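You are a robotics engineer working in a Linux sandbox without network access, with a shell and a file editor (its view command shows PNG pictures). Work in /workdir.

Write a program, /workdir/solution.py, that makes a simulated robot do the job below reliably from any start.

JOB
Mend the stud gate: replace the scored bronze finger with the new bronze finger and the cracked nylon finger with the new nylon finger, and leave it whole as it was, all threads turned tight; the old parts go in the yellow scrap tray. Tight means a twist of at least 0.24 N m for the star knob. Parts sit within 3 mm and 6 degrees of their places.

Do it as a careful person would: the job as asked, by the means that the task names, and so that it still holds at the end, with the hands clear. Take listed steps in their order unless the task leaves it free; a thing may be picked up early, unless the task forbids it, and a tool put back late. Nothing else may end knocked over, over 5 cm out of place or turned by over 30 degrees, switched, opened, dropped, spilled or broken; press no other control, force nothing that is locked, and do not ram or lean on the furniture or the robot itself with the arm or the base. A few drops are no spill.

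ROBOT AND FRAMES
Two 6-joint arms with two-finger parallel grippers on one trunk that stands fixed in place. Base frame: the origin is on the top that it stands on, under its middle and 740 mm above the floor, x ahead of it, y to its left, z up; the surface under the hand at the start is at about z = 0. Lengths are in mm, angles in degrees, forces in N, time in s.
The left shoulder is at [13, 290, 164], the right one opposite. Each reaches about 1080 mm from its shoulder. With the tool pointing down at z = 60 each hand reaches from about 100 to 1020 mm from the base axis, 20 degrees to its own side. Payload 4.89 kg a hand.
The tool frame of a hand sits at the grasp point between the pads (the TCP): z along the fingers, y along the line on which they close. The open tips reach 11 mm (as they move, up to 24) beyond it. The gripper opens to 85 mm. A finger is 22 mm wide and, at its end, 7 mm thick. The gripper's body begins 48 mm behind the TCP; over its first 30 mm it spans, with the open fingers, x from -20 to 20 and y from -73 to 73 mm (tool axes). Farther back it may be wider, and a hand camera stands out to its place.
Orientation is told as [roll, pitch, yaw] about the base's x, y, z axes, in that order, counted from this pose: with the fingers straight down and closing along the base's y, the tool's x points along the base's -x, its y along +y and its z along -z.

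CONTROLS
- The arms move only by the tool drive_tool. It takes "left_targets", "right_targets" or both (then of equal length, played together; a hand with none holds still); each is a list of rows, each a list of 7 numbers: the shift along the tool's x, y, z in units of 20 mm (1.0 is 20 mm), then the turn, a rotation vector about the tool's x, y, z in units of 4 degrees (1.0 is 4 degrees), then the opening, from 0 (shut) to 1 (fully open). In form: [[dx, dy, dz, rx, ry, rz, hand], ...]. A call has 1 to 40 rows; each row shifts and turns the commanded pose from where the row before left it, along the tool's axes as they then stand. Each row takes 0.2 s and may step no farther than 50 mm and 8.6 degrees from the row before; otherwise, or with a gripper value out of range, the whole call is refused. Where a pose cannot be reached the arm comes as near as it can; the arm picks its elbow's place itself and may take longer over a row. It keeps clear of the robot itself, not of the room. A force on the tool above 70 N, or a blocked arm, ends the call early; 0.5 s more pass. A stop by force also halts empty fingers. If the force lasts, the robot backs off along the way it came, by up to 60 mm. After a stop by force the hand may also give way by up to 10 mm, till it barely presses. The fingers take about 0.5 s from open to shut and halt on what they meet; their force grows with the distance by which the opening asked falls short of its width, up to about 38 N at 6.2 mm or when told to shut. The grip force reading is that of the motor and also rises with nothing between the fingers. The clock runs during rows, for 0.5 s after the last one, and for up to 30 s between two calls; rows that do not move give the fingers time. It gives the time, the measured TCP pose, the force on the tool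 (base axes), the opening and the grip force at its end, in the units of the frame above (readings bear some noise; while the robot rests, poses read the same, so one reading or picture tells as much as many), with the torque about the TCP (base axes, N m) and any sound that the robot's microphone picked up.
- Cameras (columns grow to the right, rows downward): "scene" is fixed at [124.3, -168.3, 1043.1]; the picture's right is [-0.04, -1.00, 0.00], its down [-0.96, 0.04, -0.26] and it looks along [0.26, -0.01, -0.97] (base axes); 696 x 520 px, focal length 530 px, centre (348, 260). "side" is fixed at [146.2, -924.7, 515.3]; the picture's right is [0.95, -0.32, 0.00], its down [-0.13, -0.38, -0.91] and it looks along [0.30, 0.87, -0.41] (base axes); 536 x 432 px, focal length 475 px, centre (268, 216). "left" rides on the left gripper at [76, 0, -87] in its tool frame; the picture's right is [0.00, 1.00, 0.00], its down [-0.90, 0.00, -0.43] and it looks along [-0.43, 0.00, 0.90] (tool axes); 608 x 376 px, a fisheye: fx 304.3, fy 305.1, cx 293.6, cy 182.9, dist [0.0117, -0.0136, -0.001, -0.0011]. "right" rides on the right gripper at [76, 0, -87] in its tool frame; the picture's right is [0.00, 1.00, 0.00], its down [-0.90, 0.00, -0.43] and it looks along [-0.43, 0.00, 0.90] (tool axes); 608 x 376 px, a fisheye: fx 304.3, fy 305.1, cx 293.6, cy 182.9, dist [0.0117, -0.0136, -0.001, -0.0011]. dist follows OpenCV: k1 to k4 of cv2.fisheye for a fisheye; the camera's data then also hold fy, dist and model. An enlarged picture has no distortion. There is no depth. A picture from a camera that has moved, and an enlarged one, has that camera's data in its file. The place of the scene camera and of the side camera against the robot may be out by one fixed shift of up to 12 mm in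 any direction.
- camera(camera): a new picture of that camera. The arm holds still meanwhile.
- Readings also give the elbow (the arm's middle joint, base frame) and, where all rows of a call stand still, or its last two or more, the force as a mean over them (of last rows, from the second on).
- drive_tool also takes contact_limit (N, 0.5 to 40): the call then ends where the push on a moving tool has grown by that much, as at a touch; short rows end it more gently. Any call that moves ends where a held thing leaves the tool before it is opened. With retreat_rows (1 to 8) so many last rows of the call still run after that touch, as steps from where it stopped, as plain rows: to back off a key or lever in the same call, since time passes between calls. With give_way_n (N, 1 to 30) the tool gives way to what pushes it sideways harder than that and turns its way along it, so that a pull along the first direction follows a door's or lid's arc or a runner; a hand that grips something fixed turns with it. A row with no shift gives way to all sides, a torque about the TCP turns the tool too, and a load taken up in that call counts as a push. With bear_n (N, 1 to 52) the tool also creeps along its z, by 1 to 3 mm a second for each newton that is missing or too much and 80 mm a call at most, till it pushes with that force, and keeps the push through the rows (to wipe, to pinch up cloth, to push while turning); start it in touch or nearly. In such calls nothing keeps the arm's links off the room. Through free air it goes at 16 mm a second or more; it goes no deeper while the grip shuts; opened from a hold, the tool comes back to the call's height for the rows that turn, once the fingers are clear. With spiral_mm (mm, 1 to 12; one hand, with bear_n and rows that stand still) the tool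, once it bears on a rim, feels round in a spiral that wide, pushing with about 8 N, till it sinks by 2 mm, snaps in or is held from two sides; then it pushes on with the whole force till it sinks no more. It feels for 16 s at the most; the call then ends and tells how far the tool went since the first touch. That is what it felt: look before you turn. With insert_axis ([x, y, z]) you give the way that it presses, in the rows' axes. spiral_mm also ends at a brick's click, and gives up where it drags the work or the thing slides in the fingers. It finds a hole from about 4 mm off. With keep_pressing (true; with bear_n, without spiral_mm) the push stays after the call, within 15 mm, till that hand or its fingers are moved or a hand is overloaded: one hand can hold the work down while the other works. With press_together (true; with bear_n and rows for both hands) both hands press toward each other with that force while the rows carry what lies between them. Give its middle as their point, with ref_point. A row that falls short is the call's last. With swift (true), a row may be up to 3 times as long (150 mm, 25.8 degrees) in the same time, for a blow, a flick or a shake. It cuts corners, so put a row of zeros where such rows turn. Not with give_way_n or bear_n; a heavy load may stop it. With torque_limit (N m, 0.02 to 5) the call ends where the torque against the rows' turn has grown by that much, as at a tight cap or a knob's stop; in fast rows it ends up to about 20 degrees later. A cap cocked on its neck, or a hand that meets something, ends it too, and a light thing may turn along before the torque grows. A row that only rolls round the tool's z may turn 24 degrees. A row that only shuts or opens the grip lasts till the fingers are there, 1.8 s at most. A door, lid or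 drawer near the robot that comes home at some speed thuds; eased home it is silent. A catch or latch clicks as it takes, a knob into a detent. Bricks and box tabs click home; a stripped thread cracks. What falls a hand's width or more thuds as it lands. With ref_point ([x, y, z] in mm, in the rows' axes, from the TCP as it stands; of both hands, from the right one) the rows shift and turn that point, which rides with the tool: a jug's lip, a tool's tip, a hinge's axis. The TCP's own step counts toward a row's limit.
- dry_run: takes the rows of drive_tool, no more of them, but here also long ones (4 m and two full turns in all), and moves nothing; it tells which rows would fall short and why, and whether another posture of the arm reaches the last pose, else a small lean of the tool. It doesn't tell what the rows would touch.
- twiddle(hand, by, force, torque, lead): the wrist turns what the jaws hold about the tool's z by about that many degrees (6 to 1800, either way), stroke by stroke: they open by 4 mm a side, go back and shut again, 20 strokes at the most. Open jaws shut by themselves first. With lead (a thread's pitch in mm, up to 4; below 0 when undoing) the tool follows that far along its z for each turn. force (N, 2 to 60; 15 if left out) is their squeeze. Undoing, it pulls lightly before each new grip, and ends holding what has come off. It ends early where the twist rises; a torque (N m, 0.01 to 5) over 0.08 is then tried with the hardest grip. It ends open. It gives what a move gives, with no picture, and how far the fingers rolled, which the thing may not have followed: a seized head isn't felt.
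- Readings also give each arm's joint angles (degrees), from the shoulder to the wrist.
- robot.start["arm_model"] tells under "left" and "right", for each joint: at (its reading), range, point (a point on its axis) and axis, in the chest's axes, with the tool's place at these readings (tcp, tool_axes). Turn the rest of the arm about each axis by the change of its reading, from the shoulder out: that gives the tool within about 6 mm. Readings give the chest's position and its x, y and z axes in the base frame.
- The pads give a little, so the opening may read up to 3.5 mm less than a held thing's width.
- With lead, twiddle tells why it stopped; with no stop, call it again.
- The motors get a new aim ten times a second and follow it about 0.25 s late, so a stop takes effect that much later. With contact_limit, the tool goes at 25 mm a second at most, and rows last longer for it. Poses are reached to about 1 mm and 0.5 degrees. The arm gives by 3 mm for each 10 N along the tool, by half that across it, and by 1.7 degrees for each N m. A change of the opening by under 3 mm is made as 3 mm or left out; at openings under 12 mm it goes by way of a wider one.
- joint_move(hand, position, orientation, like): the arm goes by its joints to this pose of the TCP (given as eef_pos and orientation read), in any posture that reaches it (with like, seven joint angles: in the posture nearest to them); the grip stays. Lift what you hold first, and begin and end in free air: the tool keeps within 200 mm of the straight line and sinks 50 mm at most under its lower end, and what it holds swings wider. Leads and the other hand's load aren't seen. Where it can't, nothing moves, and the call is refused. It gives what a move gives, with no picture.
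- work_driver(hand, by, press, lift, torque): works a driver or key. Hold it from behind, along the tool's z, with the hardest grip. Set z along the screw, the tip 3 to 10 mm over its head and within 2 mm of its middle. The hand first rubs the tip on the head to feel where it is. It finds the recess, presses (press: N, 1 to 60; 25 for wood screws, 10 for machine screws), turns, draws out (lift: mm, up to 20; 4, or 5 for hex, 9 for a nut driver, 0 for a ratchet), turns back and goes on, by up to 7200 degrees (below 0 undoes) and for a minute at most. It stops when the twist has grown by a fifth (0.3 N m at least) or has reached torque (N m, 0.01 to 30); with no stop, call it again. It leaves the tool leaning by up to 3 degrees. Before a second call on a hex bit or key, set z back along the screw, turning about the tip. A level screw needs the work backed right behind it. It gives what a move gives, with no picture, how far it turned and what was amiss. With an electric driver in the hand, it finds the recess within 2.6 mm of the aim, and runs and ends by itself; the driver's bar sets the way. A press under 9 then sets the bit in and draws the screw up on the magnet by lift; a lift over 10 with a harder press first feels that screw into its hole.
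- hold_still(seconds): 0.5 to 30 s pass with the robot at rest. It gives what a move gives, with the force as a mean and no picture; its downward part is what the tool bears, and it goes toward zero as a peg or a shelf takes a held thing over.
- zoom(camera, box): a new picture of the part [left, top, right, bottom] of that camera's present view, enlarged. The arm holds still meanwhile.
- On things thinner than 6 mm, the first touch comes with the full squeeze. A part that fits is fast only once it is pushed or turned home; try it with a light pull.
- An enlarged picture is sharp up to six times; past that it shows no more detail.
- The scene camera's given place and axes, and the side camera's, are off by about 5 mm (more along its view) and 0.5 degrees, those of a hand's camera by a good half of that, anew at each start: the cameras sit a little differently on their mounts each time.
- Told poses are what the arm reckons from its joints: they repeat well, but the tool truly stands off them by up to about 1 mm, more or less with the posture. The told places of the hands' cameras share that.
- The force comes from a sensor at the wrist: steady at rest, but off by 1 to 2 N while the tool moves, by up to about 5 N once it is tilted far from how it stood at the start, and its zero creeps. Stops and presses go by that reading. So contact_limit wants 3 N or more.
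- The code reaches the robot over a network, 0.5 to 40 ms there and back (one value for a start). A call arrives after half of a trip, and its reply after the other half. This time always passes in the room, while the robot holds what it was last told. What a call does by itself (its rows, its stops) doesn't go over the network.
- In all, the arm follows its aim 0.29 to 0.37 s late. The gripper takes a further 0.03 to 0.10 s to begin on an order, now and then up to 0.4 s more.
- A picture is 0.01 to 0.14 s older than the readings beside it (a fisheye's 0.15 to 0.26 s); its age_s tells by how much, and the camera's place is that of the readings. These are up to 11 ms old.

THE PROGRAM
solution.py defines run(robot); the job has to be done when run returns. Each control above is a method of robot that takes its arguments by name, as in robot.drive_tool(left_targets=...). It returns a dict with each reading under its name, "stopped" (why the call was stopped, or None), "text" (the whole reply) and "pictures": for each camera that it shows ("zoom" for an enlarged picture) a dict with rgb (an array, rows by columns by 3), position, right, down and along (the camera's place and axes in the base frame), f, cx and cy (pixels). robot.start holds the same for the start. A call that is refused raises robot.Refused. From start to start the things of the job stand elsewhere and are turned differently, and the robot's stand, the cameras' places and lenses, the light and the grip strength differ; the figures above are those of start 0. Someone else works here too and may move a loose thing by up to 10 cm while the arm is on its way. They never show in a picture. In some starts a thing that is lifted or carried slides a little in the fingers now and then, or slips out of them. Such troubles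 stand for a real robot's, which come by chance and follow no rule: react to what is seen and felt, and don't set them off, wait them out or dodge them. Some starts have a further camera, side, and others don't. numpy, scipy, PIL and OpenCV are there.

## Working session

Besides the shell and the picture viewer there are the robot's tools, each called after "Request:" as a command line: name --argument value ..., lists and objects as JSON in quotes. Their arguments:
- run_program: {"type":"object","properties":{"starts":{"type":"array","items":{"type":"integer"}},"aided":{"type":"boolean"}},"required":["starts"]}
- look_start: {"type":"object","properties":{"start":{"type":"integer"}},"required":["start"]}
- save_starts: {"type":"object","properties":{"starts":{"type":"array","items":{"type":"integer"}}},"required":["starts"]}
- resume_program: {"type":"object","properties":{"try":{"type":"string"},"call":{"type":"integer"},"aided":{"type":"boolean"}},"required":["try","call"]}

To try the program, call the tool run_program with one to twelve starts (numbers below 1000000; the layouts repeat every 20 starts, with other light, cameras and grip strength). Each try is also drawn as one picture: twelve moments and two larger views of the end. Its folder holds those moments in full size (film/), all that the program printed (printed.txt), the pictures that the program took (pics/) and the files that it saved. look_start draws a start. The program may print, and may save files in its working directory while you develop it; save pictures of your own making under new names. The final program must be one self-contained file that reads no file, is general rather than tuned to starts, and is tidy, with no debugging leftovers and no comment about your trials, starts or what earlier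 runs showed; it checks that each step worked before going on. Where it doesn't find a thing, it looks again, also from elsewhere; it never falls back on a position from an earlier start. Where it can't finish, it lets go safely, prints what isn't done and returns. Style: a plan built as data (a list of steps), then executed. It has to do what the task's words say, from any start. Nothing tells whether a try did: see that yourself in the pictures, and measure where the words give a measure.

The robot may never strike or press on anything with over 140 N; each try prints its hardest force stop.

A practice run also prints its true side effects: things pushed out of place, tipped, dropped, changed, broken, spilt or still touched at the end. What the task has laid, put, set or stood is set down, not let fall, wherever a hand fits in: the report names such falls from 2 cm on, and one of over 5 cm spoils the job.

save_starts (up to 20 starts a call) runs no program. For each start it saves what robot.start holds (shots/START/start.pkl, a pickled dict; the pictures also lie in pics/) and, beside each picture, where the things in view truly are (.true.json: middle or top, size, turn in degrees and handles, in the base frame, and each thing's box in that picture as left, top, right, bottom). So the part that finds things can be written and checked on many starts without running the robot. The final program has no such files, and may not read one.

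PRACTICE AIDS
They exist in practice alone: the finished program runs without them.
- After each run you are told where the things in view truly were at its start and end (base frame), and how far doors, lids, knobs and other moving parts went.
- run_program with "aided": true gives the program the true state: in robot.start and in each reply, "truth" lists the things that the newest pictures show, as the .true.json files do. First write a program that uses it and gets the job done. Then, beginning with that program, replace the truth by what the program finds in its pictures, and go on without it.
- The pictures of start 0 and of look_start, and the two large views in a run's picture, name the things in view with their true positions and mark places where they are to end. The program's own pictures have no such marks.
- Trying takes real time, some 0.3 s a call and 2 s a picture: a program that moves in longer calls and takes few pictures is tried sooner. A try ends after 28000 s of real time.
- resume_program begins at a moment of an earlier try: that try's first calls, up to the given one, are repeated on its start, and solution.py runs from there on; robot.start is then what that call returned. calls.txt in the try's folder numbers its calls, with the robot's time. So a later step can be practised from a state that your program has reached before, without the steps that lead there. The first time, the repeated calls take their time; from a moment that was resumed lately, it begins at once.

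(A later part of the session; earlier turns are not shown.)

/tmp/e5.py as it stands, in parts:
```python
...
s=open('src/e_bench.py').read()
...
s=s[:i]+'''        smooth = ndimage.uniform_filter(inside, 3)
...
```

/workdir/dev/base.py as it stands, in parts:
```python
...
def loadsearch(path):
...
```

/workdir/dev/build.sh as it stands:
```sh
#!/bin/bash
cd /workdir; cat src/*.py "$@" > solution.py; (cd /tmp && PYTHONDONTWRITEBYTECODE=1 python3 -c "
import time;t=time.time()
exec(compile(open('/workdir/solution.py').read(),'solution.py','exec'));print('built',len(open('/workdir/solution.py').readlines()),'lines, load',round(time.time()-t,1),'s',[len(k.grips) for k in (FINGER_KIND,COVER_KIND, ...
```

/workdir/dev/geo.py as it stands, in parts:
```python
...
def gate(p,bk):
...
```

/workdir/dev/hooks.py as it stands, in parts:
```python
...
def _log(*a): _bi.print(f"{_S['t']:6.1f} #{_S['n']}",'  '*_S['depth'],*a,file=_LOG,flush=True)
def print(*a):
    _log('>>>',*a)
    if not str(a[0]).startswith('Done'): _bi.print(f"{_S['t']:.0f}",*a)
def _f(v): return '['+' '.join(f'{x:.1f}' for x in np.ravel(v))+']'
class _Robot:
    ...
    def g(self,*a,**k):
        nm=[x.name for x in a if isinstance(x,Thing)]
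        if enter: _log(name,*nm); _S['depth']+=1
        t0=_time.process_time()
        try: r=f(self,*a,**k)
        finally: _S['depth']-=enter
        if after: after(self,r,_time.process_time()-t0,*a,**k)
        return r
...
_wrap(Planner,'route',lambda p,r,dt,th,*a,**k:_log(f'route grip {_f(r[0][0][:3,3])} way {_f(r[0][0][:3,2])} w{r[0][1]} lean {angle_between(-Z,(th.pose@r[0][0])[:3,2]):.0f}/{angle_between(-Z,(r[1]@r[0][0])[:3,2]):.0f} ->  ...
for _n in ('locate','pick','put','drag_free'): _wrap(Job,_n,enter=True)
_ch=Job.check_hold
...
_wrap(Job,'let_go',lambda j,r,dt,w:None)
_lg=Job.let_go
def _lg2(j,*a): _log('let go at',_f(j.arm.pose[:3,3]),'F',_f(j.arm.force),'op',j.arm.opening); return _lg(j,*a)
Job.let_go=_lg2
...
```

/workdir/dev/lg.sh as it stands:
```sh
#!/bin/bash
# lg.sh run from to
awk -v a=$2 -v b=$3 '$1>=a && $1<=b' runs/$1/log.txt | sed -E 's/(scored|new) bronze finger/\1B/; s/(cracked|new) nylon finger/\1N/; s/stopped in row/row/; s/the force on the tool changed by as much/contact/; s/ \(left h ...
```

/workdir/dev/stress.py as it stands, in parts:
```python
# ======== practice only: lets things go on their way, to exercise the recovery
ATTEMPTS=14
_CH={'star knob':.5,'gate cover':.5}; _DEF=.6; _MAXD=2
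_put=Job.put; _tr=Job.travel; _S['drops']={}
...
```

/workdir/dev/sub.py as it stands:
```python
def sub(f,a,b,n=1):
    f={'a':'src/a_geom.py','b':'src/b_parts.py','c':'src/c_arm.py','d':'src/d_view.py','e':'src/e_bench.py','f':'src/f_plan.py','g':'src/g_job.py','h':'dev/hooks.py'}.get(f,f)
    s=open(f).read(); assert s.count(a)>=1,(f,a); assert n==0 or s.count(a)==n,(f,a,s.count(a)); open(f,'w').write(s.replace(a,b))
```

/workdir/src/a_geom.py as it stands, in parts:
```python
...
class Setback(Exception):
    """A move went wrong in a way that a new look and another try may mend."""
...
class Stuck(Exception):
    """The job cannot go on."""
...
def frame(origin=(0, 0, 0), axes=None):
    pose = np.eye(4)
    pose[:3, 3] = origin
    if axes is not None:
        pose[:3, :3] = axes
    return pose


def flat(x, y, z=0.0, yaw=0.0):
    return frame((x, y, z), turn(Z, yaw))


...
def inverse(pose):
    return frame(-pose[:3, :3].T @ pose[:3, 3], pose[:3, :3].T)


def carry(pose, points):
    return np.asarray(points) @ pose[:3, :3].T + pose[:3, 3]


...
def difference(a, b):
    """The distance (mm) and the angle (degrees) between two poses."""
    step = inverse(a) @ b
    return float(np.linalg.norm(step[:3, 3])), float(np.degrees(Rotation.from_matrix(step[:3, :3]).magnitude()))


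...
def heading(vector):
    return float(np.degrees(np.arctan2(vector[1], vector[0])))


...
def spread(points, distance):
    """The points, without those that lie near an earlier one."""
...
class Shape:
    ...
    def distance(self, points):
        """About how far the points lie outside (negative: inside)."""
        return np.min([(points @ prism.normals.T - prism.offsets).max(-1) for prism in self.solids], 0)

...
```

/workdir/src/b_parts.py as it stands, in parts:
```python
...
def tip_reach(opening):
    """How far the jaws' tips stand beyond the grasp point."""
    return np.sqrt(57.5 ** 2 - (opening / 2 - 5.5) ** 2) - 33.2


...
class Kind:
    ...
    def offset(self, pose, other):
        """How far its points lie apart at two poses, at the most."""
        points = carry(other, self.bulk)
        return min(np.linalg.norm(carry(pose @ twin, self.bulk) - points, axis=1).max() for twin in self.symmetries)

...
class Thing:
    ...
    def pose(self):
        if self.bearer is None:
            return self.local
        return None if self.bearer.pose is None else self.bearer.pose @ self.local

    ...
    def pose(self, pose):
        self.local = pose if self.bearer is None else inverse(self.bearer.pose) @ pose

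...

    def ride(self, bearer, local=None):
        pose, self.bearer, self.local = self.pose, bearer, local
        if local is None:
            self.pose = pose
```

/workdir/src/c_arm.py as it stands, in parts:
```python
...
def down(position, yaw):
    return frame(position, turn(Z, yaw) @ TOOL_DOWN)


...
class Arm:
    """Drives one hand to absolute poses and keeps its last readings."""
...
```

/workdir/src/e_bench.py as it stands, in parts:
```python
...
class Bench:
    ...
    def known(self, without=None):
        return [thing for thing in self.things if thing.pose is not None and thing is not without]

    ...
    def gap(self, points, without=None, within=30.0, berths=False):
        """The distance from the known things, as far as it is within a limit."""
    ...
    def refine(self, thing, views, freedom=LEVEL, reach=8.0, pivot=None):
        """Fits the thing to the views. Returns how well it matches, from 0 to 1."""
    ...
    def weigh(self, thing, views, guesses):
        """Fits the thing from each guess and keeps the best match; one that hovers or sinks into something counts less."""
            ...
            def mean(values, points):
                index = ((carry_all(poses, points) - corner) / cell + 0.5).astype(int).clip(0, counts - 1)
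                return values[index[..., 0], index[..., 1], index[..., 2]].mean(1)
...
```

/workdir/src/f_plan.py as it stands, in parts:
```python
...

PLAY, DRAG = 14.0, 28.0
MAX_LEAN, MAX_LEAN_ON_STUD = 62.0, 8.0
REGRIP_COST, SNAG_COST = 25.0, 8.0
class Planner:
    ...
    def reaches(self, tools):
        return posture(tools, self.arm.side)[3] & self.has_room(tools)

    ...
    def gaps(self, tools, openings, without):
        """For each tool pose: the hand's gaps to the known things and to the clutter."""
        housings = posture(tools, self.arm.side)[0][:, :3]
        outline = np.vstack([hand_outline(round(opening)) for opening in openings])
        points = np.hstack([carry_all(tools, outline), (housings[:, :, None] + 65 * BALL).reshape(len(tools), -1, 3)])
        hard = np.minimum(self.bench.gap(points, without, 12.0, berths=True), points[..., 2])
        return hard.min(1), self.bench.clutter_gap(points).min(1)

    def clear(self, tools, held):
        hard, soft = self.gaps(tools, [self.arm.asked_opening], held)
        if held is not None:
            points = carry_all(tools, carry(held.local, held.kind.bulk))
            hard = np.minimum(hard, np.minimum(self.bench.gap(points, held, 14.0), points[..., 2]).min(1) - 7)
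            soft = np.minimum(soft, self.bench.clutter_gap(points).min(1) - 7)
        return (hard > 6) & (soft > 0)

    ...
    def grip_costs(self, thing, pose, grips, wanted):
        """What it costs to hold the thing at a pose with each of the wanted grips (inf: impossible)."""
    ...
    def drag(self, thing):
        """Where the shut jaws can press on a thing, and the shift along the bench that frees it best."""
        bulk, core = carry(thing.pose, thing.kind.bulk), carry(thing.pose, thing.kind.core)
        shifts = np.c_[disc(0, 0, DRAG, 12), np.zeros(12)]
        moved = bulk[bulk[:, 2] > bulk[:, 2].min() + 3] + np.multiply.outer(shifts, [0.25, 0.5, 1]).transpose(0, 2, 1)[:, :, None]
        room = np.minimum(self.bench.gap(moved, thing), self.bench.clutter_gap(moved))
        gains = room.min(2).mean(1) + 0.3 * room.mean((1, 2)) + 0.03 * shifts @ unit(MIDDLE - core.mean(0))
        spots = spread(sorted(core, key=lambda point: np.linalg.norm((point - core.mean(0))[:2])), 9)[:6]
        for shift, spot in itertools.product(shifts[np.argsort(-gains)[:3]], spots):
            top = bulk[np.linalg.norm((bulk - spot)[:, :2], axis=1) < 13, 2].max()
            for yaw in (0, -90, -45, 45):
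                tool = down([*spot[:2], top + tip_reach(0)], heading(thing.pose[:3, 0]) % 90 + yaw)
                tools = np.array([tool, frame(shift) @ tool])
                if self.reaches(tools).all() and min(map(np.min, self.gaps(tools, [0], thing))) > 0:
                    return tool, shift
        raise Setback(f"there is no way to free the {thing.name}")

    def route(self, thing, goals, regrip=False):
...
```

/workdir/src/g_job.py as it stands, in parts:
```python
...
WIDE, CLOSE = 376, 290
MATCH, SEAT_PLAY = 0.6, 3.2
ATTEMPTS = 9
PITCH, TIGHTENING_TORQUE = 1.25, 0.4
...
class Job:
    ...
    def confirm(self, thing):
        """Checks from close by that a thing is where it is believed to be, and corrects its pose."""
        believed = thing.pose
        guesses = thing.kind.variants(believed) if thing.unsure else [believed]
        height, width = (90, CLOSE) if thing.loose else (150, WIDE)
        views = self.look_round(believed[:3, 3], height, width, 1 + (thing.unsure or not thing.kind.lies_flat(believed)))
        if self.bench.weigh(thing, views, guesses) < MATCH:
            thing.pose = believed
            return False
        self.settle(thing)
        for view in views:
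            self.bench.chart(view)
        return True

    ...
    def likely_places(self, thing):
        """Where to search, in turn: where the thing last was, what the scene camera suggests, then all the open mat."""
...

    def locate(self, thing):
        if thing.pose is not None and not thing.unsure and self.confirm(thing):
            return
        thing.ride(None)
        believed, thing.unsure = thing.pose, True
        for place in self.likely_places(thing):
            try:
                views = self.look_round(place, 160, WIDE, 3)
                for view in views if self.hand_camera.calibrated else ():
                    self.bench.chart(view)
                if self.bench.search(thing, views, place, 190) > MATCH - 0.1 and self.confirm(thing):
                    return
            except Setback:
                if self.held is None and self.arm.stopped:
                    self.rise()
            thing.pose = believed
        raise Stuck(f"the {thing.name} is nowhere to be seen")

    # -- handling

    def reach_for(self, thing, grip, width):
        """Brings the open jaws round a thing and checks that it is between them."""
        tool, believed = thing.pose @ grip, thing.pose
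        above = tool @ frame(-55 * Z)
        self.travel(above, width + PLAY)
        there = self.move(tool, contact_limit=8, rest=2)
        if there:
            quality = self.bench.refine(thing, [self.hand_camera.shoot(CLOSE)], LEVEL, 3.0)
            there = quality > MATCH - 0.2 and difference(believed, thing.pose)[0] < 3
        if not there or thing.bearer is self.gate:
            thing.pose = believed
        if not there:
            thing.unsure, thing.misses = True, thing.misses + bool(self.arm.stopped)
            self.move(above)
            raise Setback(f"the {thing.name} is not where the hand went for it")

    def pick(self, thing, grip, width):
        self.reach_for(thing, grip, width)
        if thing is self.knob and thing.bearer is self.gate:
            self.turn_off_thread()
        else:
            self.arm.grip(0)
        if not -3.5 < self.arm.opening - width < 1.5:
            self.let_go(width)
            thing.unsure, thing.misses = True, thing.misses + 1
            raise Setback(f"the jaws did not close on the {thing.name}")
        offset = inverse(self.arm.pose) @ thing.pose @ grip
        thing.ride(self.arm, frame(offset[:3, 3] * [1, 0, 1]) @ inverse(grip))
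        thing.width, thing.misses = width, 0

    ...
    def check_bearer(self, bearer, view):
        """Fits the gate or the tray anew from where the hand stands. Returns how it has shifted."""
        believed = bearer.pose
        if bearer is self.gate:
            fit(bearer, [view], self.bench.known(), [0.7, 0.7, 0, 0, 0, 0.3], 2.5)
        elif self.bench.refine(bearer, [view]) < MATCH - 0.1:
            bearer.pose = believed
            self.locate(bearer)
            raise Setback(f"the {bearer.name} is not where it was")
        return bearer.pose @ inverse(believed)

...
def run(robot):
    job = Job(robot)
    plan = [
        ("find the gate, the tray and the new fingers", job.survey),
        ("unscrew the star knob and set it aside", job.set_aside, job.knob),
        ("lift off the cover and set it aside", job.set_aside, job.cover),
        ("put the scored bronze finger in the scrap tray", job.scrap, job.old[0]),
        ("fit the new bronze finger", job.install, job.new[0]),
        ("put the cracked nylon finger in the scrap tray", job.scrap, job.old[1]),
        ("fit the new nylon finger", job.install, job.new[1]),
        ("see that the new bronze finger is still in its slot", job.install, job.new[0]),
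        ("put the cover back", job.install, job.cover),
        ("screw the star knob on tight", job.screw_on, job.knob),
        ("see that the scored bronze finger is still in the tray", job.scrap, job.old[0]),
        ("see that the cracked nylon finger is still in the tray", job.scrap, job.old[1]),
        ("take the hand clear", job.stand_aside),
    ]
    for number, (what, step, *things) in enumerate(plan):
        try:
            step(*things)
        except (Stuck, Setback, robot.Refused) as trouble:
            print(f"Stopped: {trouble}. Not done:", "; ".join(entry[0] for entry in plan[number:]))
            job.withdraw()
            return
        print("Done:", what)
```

```bash
cd /workdir && cat > /tmp/e.py <<'E'
exec(open('dev/sub.py').read())
sub('f','PLAY, DRAG = 14.0, 28.0\n','PLAY, DRAG, CARRY_HEIGHT = 14.0, 28.0, 20.0\n')
sub('f','''            hard = np.minimum(hard, np.minimum(self.bench.gap(points, held, 14.0), points[..., 2]).min(1) - 7)
''','''            hard = np.minimum(hard, np.minimum(self.bench.gap(points, held, 14.0), points[..., 2] - CARRY_HEIGHT).min(1) - 7)
''')
sub('f','''        spots = spread(sorted(core, key=lambda point: np.linalg.norm((point - core.mean(0))[:2])), 9)[:6]
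        for shift, spot in itertools.product(shifts[np.argsort(-gains)[:3]], spots):
            top = bulk[np.linalg.norm((bulk - spot)[:, :2], axis=1) < 13, 2].max()
            for yaw in (0, -90, -45, 45):
                tool = down([*spot[:2], top + tip_reach(0)], heading(thing.pose[:3, 0]) % 90 + yaw)
                tools = np.array([tool, frame(shift) @ tool])
                if self.reaches(tools).all() and min(map(np.min, self.gaps(tools, [0], thing))) > 0:
                    return tool, shift
        raise Setback(f"there is no way to free the {thing.name}")
''','''        off_middle = lambda point: np.linalg.norm((point - core.mean(0))[:2])
        options = []
        for spot in spread(sorted(core * [1, 1, 0], key=off_middle), 5)[:24]:
            top = bulk[np.linalg.norm((bulk - spot)[:, :2], axis=1) < 13, 2].max()
            for best, yaw in itertools.product(np.argsort(-gains)[:3], (0, -90, -45, 45)):
                tool = down(spot + (top + tip_reach(0)) * Z, heading(thing.pose[:3, 0]) % 90 + yaw)
                options.append((tool, frame(shifts[best]) @ tool, 0.3 * gains[best] - 0.1 * off_middle(spot)))
        starts, ends, merits = map(np.array, zip(*options))
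        room = np.min([*self.gaps(starts, [0], thing), *self.gaps(ends, [0], thing)], 0)
        usable = self.reaches(starts) & self.reaches(ends) & (room > -3)
        if not usable.any():
            raise Setback(f"there is no way to free the {thing.name}")
        best = np.where(usable, merits + 2 * np.minimum(room, 2), -np.inf).argmax()
        return starts[best], (ends - starts)[best, :3, 3]
''')
sub('g','''        if self.bench.weigh(thing, views, guesses) < MATCH:
''','''        if self.bench.weigh(thing, views, guesses) < (MATCH if thing.loose or thing.unsure else GOOD_MATCH):
''')
sub('g','MATCH, SEAT_PLAY = 0.6, 3.2\n','MATCH, GOOD_MATCH, SEAT_PLAY = 0.6, 0.8, 3.2\n')
sub('g','''    def locate(self, thing):
        if thing.pose is not None and not thing.unsure and self.confirm(thing):
            return
        thing.ride(None)
        believed, thing.unsure = thing.pose, True
        for place in self.likely_places(thing):
''','''    def hunt(self, thing):
        thing.ride(None)
        believed, thing.unsure = thing.pose, True
        for place in self.likely_places(thing):
''')
sub('g','''        raise Stuck(f"the {thing.name} is nowhere to be seen")

''','''        raise Stuck(f"the {thing.name} is nowhere to be seen")

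    def locate(self, thing):
        """Finds a thing. One that has gone astray may have shoved the tray or other parts, so these are looked at too."""
        if thing.pose is None:
            return self.hunt(thing)
        if not thing.unsure and self.confirm(thing):
            return
        thing.unsure = True
        if thing.loose and thing.distance_to(self.tray) < 130:
            self.locate(self.tray)
        self.hunt(thing)
        for other in self.bench.known(thing) if thing.loose else ():
            if other.loose and other.bearer is None and thing.distance_to(other) < 20:
                self.locate(other)

''')
sub('b','''    def ride(self, bearer, local=None):
''','''    def distance_to(self, other):
        return other.shape.distance(carry(inverse(other.pose) @ self.pose, self.kind.bulk)).min()

    def ride(self, bearer, local=None):
''')
sub('g','''            there = quality > MATCH - 0.2 and difference(believed, thing.pose)[0] < 3
''','''            there = quality > MATCH - 0.15 + 0.04 * difference(believed, thing.pose)[0]
''')
sub('g','thing.unsure, thing.misses = True, thing.misses + bool(self.arm.stopped)','thing.unsure, thing.misses = True, thing.misses + 1')
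sub('g','''        elif self.bench.refine(bearer, [view]) < MATCH - 0.1:
''','''        elif self.bench.refine(bearer, [view]) < MATCH or bearer.kind.offset(bearer.pose, believed) > 5:
''')
sub('g','''        ("see that the scored bronze finger is still in the tray", job.scrap, job.old[0]),
''','''        ("see where the tray stands now", job.locate, job.tray),
        ("see that the scored bronze finger is still in the tray", job.scrap, job.old[0]),
''')
sub('g','ATTEMPTS = 9','ATTEMPTS = 12')
sub('h',"for _n in ('locate','pick','put','drag_free')","for _n in ('locate','hunt','pick','put','drag_free')")
sub('dev/lg.sh','| locate |','| locate | hunt |')
sub('h',"""_lg=Job.let_go
""","""_am=Arm.move
def _am2(a,*g,**k):
    r=_am(a,*g,**k)
    if not r and not a.stopped and g: _log('ASTRAY',_f(a.pose[:3,3]-g[-1][:3,3]),_f(difference(a.pose,g[-1])),'F',_f(a.force))
    return r
Arm.move=_am2
_lg=Job.let_go
""")
sub('dev/stress.py','ATTEMPTS=14\n','')
E
python3 /tmp/e.py; cat dev/t_drag.py
```

```text
def _t(robot):
    job=Job(robot); job.survey()
    for th in (*job.new,):
        b=th.pose; tool,shift=job.planner.drag(th); _log('plan',_f(tool[:3,3]),_f(shift))
        job.drag_free(th); job.locate(th); print(th.name,'moved',_f(th.pose[:3,3]-b[:3,3]),'wanted',_f(shift))
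    job.stand_aside()
_run=_t
```

```bash
cd /workdir && cat > dev/t_drag2.py <<'E'
exec(open('/workdir/dev/base.py').read())
job,_,_,d=loadsearch('runs/025_start13/search219.pkl'); B,P=job.bench,job.planner
print(job.tray.pose[:3,3],job.gate.pose[:3,3])
r=np.random.default_rng(int(sys.argv[1]))
job.knob.ride(None); job.cover.ride(None)
for th in (job.old[0],job.cover,job.knob):
  keep=th.pose; n=0; res=[]
  while n<14:
    th.ride(None); k=r.integers(len(th.kind.rests))
    th.pose=flat(*(job.gate.pose[:2,3]+r.uniform([-130,-290],[130,130])),0,r.choice([0,90,180,270])+r.normal()*8)@th.kind.rests[k]
    pts=carry(th.pose,th.kind.bulk); g=B.gap(pts,th,60.).min()
    if not(0<g<3 and B.gap(pts*[1,1,0]+3*Z,th).min()>0): continue
    n+=1; s=f'r{k}{np.round((inverse(job.gate.pose)@th.pose)[:2,3])}'
    for hop in range(4):
        c=P.grip_costs(th,th.pose,th.kind.grips,np.ones(len(th.kind.grips),bool))
        if np.isfinite(c).any(): s+=' ok'; break
        try:
            t0=time.time(); tool,sh=P.drag(th); s+=f' drag{np.round(sh[:2])}@{np.linalg.norm((tool-th.pose)[:2,3]):.0f}({time.time()-t0:.1f}s)'; th.pose=frame(sh)@th.pose
            s+=f'g{B.gap(carry(th.pose,th.kind.bulk),th).min():.0f}'
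        except Setback as e: s+=' NOFREE'; break
    if s[-3:]!=' ok' or 'drag' in s: res.append(s)
  th.pose=keep; print(th.name,len(res),*res,sep='\n  ')
E
timeout 550 python3 dev/t_drag2.py 1
```

```text
[ 345.7  -283.98    0.  ] [330.59 -78.99  -0.  ]
scored bronze finger
  0
gate cover
  2
  r1[-102. -235.] drag[-24.  14.]@5(0.1s)g26 ok
  r1[-103. -239.] drag[-24.  14.]@18(0.1s)g22 NOFREE
star knob
  2
  r3[  46. -119.] drag[-24.  14.]@3(0.1s)g11 drag[28.  0.]@3(0.1s)g11 drag[28.  0.]@3(0.1s)g12 drag[28.  0.]@3(0.1s)g18
  r3[ -90. -194.] drag[-28.   0.]@3(0.0s)g29 ok
```

```bash
cd /workdir && dev/build.sh dev/hooks.py dev/stress.py
```

```text
0 built 1470 lines, load 2.1 s [2336, 884, 2056] 173
```

Request:
run_program --starts '[13,17,5,2]' --aided true

```text
start 13: the program ran to its end; ended at 946 s after 323 calls; force stops 0; side effects: gate scrap was pushed out of place; picture: runs/026_start13/film.png
truly, at the start (base frame, mm): new bronze finger middle [367.0, 255.0, 10.0], turned -140.0 degrees; new nylon finger middle [176.0, 14.0, 10.0], turned -113.0 degrees; gate cover middle [330.0, -80.0, 48.0], turned -90.0 degrees; star knob middle [330.0, -80.0, 72.0], turned -90.0 degrees; scored bronze finger middle [320.0, -54.0, 40.0], turned -90.0 degrees; cracked nylon finger middle [320.0, -106.0, 40.0], turned -90.0 degrees; gate scrap top [345.0, -285.0, 4.0], turned -90.0 degrees; stud gate leaflet middle [612.0, 57.0, 133.0], turned -109.0 degrees; orange valve middle [385.0, -485.0, 24.0], turned -89.0 degrees; red valve middle [385.0, -543.0, 24.0], turned -87.0 degrees; yellow valve middle [385.0, -601.0, 24.0], turned -85.0 degrees; tape measure middle [470.0, 343.0, 33.0], turned -85.0 degrees; valve island leaflet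 middle [584.0, -830.0, 133.0], turned -90.0 degrees; yellow scrap tray middle [345.0, -285.0, 15.0], turned -90.0 degrees
truly, at the end (base frame, mm): new bronze finger middle [320.0, -54.0, 40.0], turned -90.0 degrees; new nylon finger middle [321.0, -106.0, 40.0], turned -90.0 degrees; gate cover middle [330.0, -80.0, 48.0], turned -90.0 degrees; star knob middle [330.0, -80.0, 72.0], turned -173.0 degrees; scored bronze finger middle [335.0, -319.0, 12.0], turned -80.0 degrees; cracked nylon finger middle [349.0, -377.0, 14.0], turned -78.0 degrees; gate scrap top [342.0, -348.0, 4.0], turned -78.0 degrees; tape measure middle [470.0, 343.0, 33.0], turned -85.0 degrees; stud gate leaflet middle [612.0, 57.0, 133.0], turned -109.0 degrees
334 Trying again: the star knob slipped out of the hand.
444 Trying again: the scored bronze finger slipped out of the hand.
536 Trying again: the new bronze finger slipped out of the hand.
608 Trying again: the cracked nylon finger slipped out of the hand.

start 17: the program ran to its end; ended at 1076 s after 345 calls; force stops 0; side effects: none; picture: runs/026_start17/film.png
truly, at the start (base frame, mm): new bronze finger middle [392.0, -86.0, 10.0], turned 88.0 degrees; new nylon finger middle [279.0, -47.0, 10.0], turned -85.0 degrees; gate cover middle [330.0, -180.0, 48.0], turned -90.0 degrees; star knob middle [330.0, -180.0, 72.0], turned -90.0 degrees; scored bronze finger middle [321.0, -154.0, 40.0], turned -90.0 degrees; cracked nylon finger middle [321.0, -206.0, 40.0], turned -90.0 degrees; gate scrap top [345.0, -385.0, 4.0], turned -90.0 degrees; orange valve middle [385.0, -585.0, 24.0], turned -89.0 degrees; red valve middle [385.0, -643.0, 24.0], turned -87.0 degrees; white valve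 middle [263.0, -585.0, 24.0], turned -95.0 degrees; green valve middle [263.0, -643.0, 24.0], turned -93.0 degrees; yellow valve middle [385.0, -701.0, 24.0], turned -85.0 degrees; yellow scrap tray middle [345.0, -385.0, 15.0], turned -90.0 degrees; blue valve middle [263.0, -701.0, 24.0], turned -91.0 degrees; stud gate leaflet middle [614.0, -72.0, 133.0], turned -106.0 degrees; tape measure middle [470.0, 243.0, 33.0], turned -85.0 degrees
truly, at the end (base frame, mm): new bronze finger middle [320.0, -154.0, 40.0], turned -90.0 degrees; new nylon finger middle [321.0, -206.0, 40.0], turned -90.0 degrees; gate cover middle [330.0, -180.0, 48.0], turned -90.0 degrees; star knob middle [330.0, -180.0, 72.0], turned 116.0 degrees; scored bronze finger middle [345.0, -355.0, 14.0], turned -90.0 degrees; cracked nylon finger middle [350.0, -379.0, 14.0], turned -92.0 degrees; gate scrap top [345.0, -385.0, 4.0], turned -90.0 degrees; tape measure middle [470.0, 243.0, 33.0], turned -85.0 degrees
462 Trying again: the cracked nylon finger slipped out of the hand.
575 Trying again: the star knob slipped out of the hand.
644 Trying again: the star knob slipped out of the hand.
710 Trying again: the star knob slipped out of the hand.
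842 Trying again: the star knob has slid too far in the jaws.

start 5: the program ran to its end; ended at 924 s after 382 calls; force stops 0; side effects: none; picture: runs/026_start5/film.png
truly, at the start (base frame, mm): new bronze finger middle [351.0, 26.0, 10.0], turned 90.0 degrees; new nylon finger middle [400.0, 177.0, 10.0], turned 123.0 degrees; gate cover middle [330.0, -80.0, 48.0], turned -90.0 degrees; star knob middle [330.0, -80.0, 72.0], turned -90.0 degrees; scored bronze finger middle [321.0, -54.0, 40.0], turned -90.0 degrees; cracked nylon finger middle [321.0, -106.0, 40.0], turned -90.0 degrees; gate scrap top [345.0, -285.0, 4.0], turned -90.0 degrees; yellow scrap tray middle [345.0, -285.0, 15.0], turned -90.0 degrees; stud gate leaflet middle [580.0, 32.0, 133.0], turned -87.0 degrees; orange valve middle [385.0, -485.0, 24.0], turned -89.0 degrees; tape measure middle [469.0, 343.0, 33.0], turned -85.0 degrees; red valve middle [385.0, -543.0, 24.0], turned -87.0 degrees; white valve middle [263.0, -485.0, 24.0], turned -95.0 degrees; yellow valve middle [385.0, -601.0, 24.0], turned -85.0 degrees; green valve middle [263.0, -543.0, 24.0], turned -93.0 degrees
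truly, at the end (base frame, mm): new bronze finger middle [320.0, -54.0, 40.0], turned -90.0 degrees; new nylon finger middle [321.0, -106.0, 40.0], turned -90.0 degrees; gate cover middle [126.0, -123.0, 50.0], turned 96.0 degrees; star knob middle [289.0, 116.0, 13.0], turned 1.0 degrees; scored bronze finger middle [344.0, -255.0, 14.0], turned 90.0 degrees; cracked nylon finger middle [344.0, -316.0, 14.0], turned -91.0 degrees; gate scrap top [345.0, -285.0, 4.0], turned -90.0 degrees; tape measure middle [469.0, 343.0, 33.0], turned -85.0 degrees; stud gate leaflet middle [580.0, 32.0, 133.0], turned -87.0 degrees
380 Trying again: the scored bronze finger slipped out of the hand.
423 Trying again: the scored bronze finger slipped out of the hand.
533 Trying again: the cracked nylon finger slipped out of the hand.
589 Trying again: the new nylon finger slipped out of the hand.
671 Trying again: the gate cover slipped out of the hand.
716 Trying again: the gate cover slipped out of the hand.
770 Trying again: the gate cover slipped out of the hand.
826 Trying again: the gate cover slipped out of the hand.
896 Trying again: the hand did not get to its place.
899 Trying again: the hand did not get to its place.
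903 Trying again: the hand did not get to its place.
906 Trying again: the hand did not get to its place.
910 Trying again: the hand did not get to its place.
914 Trying again: the hand did not get to its place.
918 Trying again: the hand did not get to its place.
918 Stopped: the gate cover could not be brought to its place. Not done: put the cover back; screw the star knob on tight; see where the tray stands now; see that the scored bronze finger is still in the tray; see that the cracked nylon finger is still in the tray; take the hand clear

start 2: the program ran to its end; ended at 996 s after 355 calls; force stops 0; side effects: none; picture: runs/026_start2/film.png
truly, at the start (base frame, mm): new bronze finger middle [340.0, 182.0, 10.0], turned 126.0 degrees; new nylon finger middle [333.0, 44.0, 10.0], turned 81.0 degrees; gate cover middle [280.0, -130.0, 48.0], turned -90.0 degrees; star knob middle [280.0, -130.0, 72.0], turned -90.0 degrees; scored bronze finger middle [271.0, -104.0, 40.0], turned -90.0 degrees; cracked nylon finger middle [271.0, -156.0, 40.0], turned -90.0 degrees; gate scrap top [295.0, -335.0, 4.0], turned -90.0 degrees; stud gate leaflet middle [584.0, -64.0, 133.0], turned -86.0 degrees; tape measure middle [420.0, 293.0, 33.0], turned -85.0 degrees; orange valve middle [335.0, -535.0, 24.0], turned -89.0 degrees; red valve middle [335.0, -593.0, 24.0], turned -87.0 degrees; yellow valve middle [335.0, -651.0, 24.0], turned -85.0 degrees
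truly, at the end (base frame, mm): new bronze finger middle [271.0, -104.0, 40.0], turned -90.0 degrees; new nylon finger middle [270.0, -156.0, 40.0], turned -90.0 degrees; gate cover middle [280.0, -130.0, 48.0], turned -90.0 degrees; star knob middle [280.0, -130.0, 72.0], turned -104.0 degrees; scored bronze finger middle [300.0, -338.0, 14.0], turned -82.0 degrees; cracked nylon finger middle [309.0, -398.0, 14.0], turned -82.0 degrees; gate scrap top [304.0, -368.0, 4.0], turned -82.0 degrees; tape measure middle [420.0, 293.0, 33.0], turned -85.0 degrees
358 Trying again: the gate cover slipped out of the hand.
422 Trying again: the scored bronze finger slipped out of the hand.
489 Trying again: the scored bronze finger slipped out of the hand.
569 Trying again: the new bronze finger slipped out of the hand.
638 Trying again: the new bronze finger slipped out of the hand.
```

```bash
cd /workdir; dev/lg.sh 026_start13 420 700 | grep -v "new[BN]"; echo ------; dev/lg.sh 026_start2 405 540
```

```text
 429.5 #120 refine scoredB x1 q=0.95 col=0.95 [321.3 -53.1 40] yaw 0.1 up [0 0 57.3] TRUE d[1.3 0.9 0] yaw 0 tilt 0
 431.1 #121 route grip [-10 0 25.1] way [0 0 -1] w16 lean 0/0 -> [345.3 -254 14] yaw 0 up [0 0 1]
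 431.1 #121 put scoredB scrap tray
 435.6 #123 STRESS drop scoredB at [325.5 -92.9 97.7] up [0 0 1]
 444.1 #129 >>> the scoredB slipped out of the hand.
 447 #131 refine scrap tray x1 q=0.07 col=0.45 [338.3 -282.8 0] yaw 1 up [0 0 57.3]
 457.8 #137 search scrap tray at [345.4 -284 0] q=0.90 [342.2 -347.1 0] yaw 12.4 up [0 0 57.3]
 465.4 #141 refine scrap tray x2 q=0.99 col=0.97 [342.2 -347 0] yaw 12.4 up [0 0 57.3]
 476.4 #147 search scoredB at [328.9 -113.6 0] q=0.95 [280.8 -183 8] yaw 3.6 up [0 -57.3 0] TRUE d[0.8 1 0] yaw -87 tilt 90
 489.4 #151 refine scoredB x2 q=0.97 col=0.91 [280.6 -182.9 8] yaw 3.7 up [0 -57.3 0] TRUE d[0.6 1.1 0] yaw -87 tilt 90
 489.4 #151 route grip [0 -20.1 0] way [0 1 0] w20 lean 0/0 -> [342.2 -347 12] yaw 12 up [0 -1 0]
 495.6 #154 refine scoredB x1 q=0.98 col=0.94 [280.9 -182.9 8] yaw 3.7 up [0 -57.3 0] TRUE d[0.9 1.1 0] yaw -87 tilt 90
 497.3 #155 route grip [-0.2 -20.1 0] way [0 1 0] w20 lean 0/0 -> [335.8 -317.7 12] yaw 12 up [0 -1 0]
 497.3 #155 put scoredB scrap tray
 502 #158 hold [335.1 -317.5 46] yaw 12.4 up [-0.1 -57.3 0.1] TRUE d[0.1 0.5 0] yaw -62 tilt 90
 502 #158 refine scrap tray x1 q=0.85 col=0.96 [342 -347.4 0] yaw 12.2 up [0 0 57.3]
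 505.6 #160 {'contact_limit': 7} -> row 2: contact [336, -319.2, 32.4] op 20 F [-0.5, 0.4, -1.7] T [-0.03, -0.14, -0.03]
 505.6 #160 let go at [336 -319.2 32.4] F [-0.5 0.4 -1.7] op 20
 514 #166 refine scoredB x2 q=0.84 col=0.82 [335.6 -318.4 12.5] yaw 12.4 up [0.1 -57.3 1.1] TRUE d[0.6 0.6 0.5] yaw -34 tilt 90
 514 #166 >>> Done: put the scoredB in the scrap tray
 520.7 #168 route grip [-10 0 23.9] way [0 0 -1] w16 lean 0/0 -> [321.1 -52.9 40] yaw 0 up [0 0 1]
 529.6 #172 route grip [-9.1 0 23.7] way [0 0 -1] w16 lean 0/0 -> [321.1 -52.9 40] yaw 0 up [0 0 1]
 531.5 #173 {'contact_limit': 20} -> row 1: the held thing left the tool; the comman [362, 263.4, 67.1] op 0 F [-0.5, 0.5, 0] T [-0.05, -0.1, 0.02]
 555.4 #185 route grip [-10 0 23.9] way [0 0 -1] w16 lean 0/0 -> [321.1 -52.9 40] yaw 0 up [0 0 1]
 562.3 #189 route grip [-10.8 0 24.2] way [0 0 -1] w16 lean 0/0 -> [321.1 -52.9 40] yaw 0 up [0 0 1]
 568.4 #192 hold [321.4 -52.9 73.9] yaw 0 up [0 0.2 57.3] TRUE d[0.4 1.1 -0.1] yaw 0 tilt 0
 572.3 #194 {'contact_limit': 7} -> row 2: contact [310, -54.2, 64.1] op 16 F [-0.3, 0.7, -2.2] T [-0.07, 0, -0.02]
 572.3 #194 let go at [310 -54.2 64.1] F [-0.3 0.7 -2.2] op 16
 585.7 #204 refine crackedN x2 q=0.88 col=0.97 [321.2 -105.1 39.8] yaw 0.3 up [-0.2 0.4 57.3] TRUE d[0.2 0.9 -0.2] yaw 0 tilt 0
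 585.7 #204 route grip [-10 0 23.9] way [0 0 -1] w16 lean 0/0 -> [348.3 -376.7 14] yaw 12 up [0 0 1]
 591.3 #207 refine crackedN x1 q=0.99 col=0.97 [321.3 -105.2 40] yaw 0.3 up [0 0 57.3] TRUE d[0.3 0.8 0] yaw 0 tilt 0
 592.9 #208 route grip [-9.6 0 25] way [0 0 -1] w16 lean 0/0 -> [348.3 -376.7 14] yaw 12 up [0 0 1]
 592.9 #208 put crackedN scrap tray
 599.2 #212 STRESS drop crackedN at [336.7 -237.4 64.7] up [0.1 -0.3 1]
 608.3 #218 >>> the crackedN slipped out of the hand.
 610.4 #220 refine scrap tray x1 q=0.95 col=0.90 [342.2 -347 0] yaw 12.4 up [0 0 57.3]
 621.3 #226 search crackedN at [335.8 -251.3 0] q=0.98 [346.5 -244.3 10] yaw -12.6 up [0 0 57.3] TRUE d[0.5 0.7 0] yaw -13 tilt 0
 634 #230 refine crackedN x2 q=0.96 col=0.96 [346.5 -244.6 10] yaw -12.6 up [0 0 57.3] TRUE d[0.5 0.4 0] yaw -13 tilt 0
 634 #230 route grip [0 0 19.2] way [0 0 -1] w16 lean 0/0 -> [348.7 -376.3 14] yaw 12 up [0 0 1]
 639.4 #233 refine crackedN x1 q=0.98 col=0.96 [346.5 -244.5 10] yaw -12.6 up [0 0 57.3] TRUE d[0.5 0.5 0] yaw -13 tilt 0
 641 #234 route grip [0.4 0 19.4] way [0 0 -1] w16 lean 0/0 -> [348.7 -376.3 14] yaw 12 up [0 0 1]
 641 #234 put crackedN scrap tray
 646.2 #237 hold [349 -375.6 48.1] yaw 12.5 up [0.4 0.3 57.3] TRUE d[1 1.4 0.1] yaw 12 tilt 1
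 646.2 #237 refine scrap tray x1 q=0.91 col=0.85 [342.2 -347.1 0] yaw 12.3 up [0 0 57.3]
 649.9 #239 let go at [349.3 -377.1 33.3] F [-0.9 1.2 3.8] op 16
 658.9 #245 refine crackedN x2 q=0.93 col=0.89 [349.5 -376.2 13.8] yaw 12.2 up [0 0.6 57.3] TRUE d[0.5 0.8 -0.2] yaw 12 tilt 0
 658.9 #245 >>> Done: put the crackedN in the scrap tray
 664.2 #247 route grip [-10 0 23.9] way [0 0 -1] w16 lean 0/0 -> [321 -105 40] yaw -0 up [0 0 1]
 672.6 #251 route grip [-9.6 0 24] way [0 0 -1] w16 lean 0/0 -> [321 -105 40] yaw -0 up [0 0 1]
 677.7 #254 hold [320.9 -104.6 74.2] yaw -0.3 up [0 0 57.3] TRUE d[0.9 0.4 0.2] yaw 0 tilt 0
 681.3 #256 {'contact_limit': 7} -> row 2: contact [310.8, -106.1, 64] op 16 F [-0.4, 0.7, 0.8] T [-0.06, -0.06, -0.02]
 681.3 #256 let go at [310.8 -106.1 64] F [-0.4 0.7 0.8] op 16
 698.1 #268 refine gate cover x1 q=0.94 col=0.97 [245.4 130.4 10.2] yaw 0 up [0 0 57.3] TRUE d[0.4 1.4 0.2] yaw 0 tilt 0
 698.1 #268 route grip [0 0 14.5] way [0 0 -1] w52 lean 0/0 -> [330.4 -78.9 48.2] yaw -0 up [0 0 1]
------
 407.6 #111 refine scoredB x1 q=0.96 col=0.94 [270.8 -104 40] yaw 0 up [0 0 57.3] TRUE d[-0.2 0 0] yaw 0 tilt 0
 409.1 #112 route grip [-10.3 0 23.7] way [0 0 -1] w16 lean 0/0 -> [295 -305.2 14] yaw 0 up [0 0 1]
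 409.1 #112 put scoredB scrap tray
 413.6 #114 STRESS drop scoredB at [277.5 -164.6 99.3] up [0 0 1]
 422 #120 >>> the scoredB slipped out of the hand.
 424.7 #122 refine scrap tray x1 q=0.36 col=0.74 [300 -338.4 0] yaw 7.4 up [0 0 57.3]
 435.3 #128 search scrap tray at [295 -335.2 0] q=0.95 [304.1 -368.3 0] yaw 7.6 up [0 0 57.3]
 442.4 #132 refine scrap tray x2 q=0.99 col=0.96 [304.2 -368.4 0] yaw 7.6 up [0 0 57.3]
 453.1 #138 search scoredB at [280.8 -184.3 0] q=0.96 [292.5 -251.8 8] yaw 18.7 up [0 57.3 0] TRUE d[-0.5 0.2 0] yaw -72 tilt 90
 465.7 #142 refine scoredB x2 q=0.95 col=0.89 [292.6 -251.8 8] yaw 18.6 up [0 57.3 0] TRUE d[-0.4 0.2 0] yaw -72 tilt 90
 465.7 #142 route grip [0 20.1 0] way [0 -1 0] w20 lean 0/0 -> [304.2 -368.4 12] yaw 8 up [0 1 0]
 474 #145 refine scoredB x1 q=0.99 col=0.90 [292.8 -251.9 8] yaw 18.6 up [0 57.3 0] TRUE d[-0.2 0.1 0] yaw -72 tilt 90
 475.5 #146 route grip [-0.2 19.3 0] way [0 -1 0] w20 lean 0/0 -> [300.2 -338.7 12] yaw 8 up [0 1 0]
 475.5 #146 put scoredB scrap tray
 480.6 #150 STRESS drop scoredB at [289.4 -257 59.1] up [-0.2 1 0.2]
 489.2 #156 >>> the scoredB slipped out of the hand.
 491.3 #158 refine scrap tray x1 q=1.00 col=0.96 [304.3 -368.5 0] yaw 7.6 up [0 0 57.3]
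 500.1 #164 search scoredB at [294.1 -269.1 0] q=0.98 [286.9 -253.1 10] yaw -1.4 up [0 0 57.3] TRUE d[-0.1 -0.1 0] yaw -1 tilt 0
 512.2 #168 refine scoredB x2 q=0.99 col=0.87 [287 -253.3 10] yaw -1.3 up [0 0 57.3] TRUE d[0 -0.3 0] yaw -1 tilt 0
 512.2 #168 route grip [0 0 19.2] way [0 0 -1] w16 lean 0/0 -> [300.3 -338.7 14] yaw 8 up [0 0 1]
 520 #171 refine scoredB x1 q=0.99 col=0.91 [287.1 -252.9 10] yaw -1.4 up [0 0 57.3] TRUE d[0.1 0.1 0] yaw -1 tilt 0
 521.7 #172 route grip [0.3 0 18.8] way [0 0 -1] w16 lean 0/0 -> [300.3 -338.7 14] yaw 8 up [0 0 1]
 521.7 #172 put scoredB scrap tray
 525.9 #175 hold [300.5 -339.1 47.2] yaw 7.3 up [0 0 57.3] TRUE d[0.5 -0.1 0.2] yaw 7 tilt 0
 525.9 #175 refine scrap tray x1 q=0.90 col=0.95 [304.2 -368 0] yaw 7.6 up [0 0 57.3]
 529.6 #177 {'contact_limit': 7} -> row 2: contact [300.4, -337.8, 32.6] op 16.1 F [0.4, -0.3, -1.9] T [0.05, 0.04, 0]
 529.6 #177 let go at [300.4 -337.8 32.6] F [0.4 -0.3 -1.9] op 16.1
 537.5 #183 refine scoredB x2 q=0.88 col=0.77 [299.9 -338.3 14] yaw 7.9 up [-0.3 0.5 57.3] TRUE d[-0.1 -0.3 0] yaw 8 tilt 0
 537.5 #183 >>> Done: put the scoredB in the scrap tray
```

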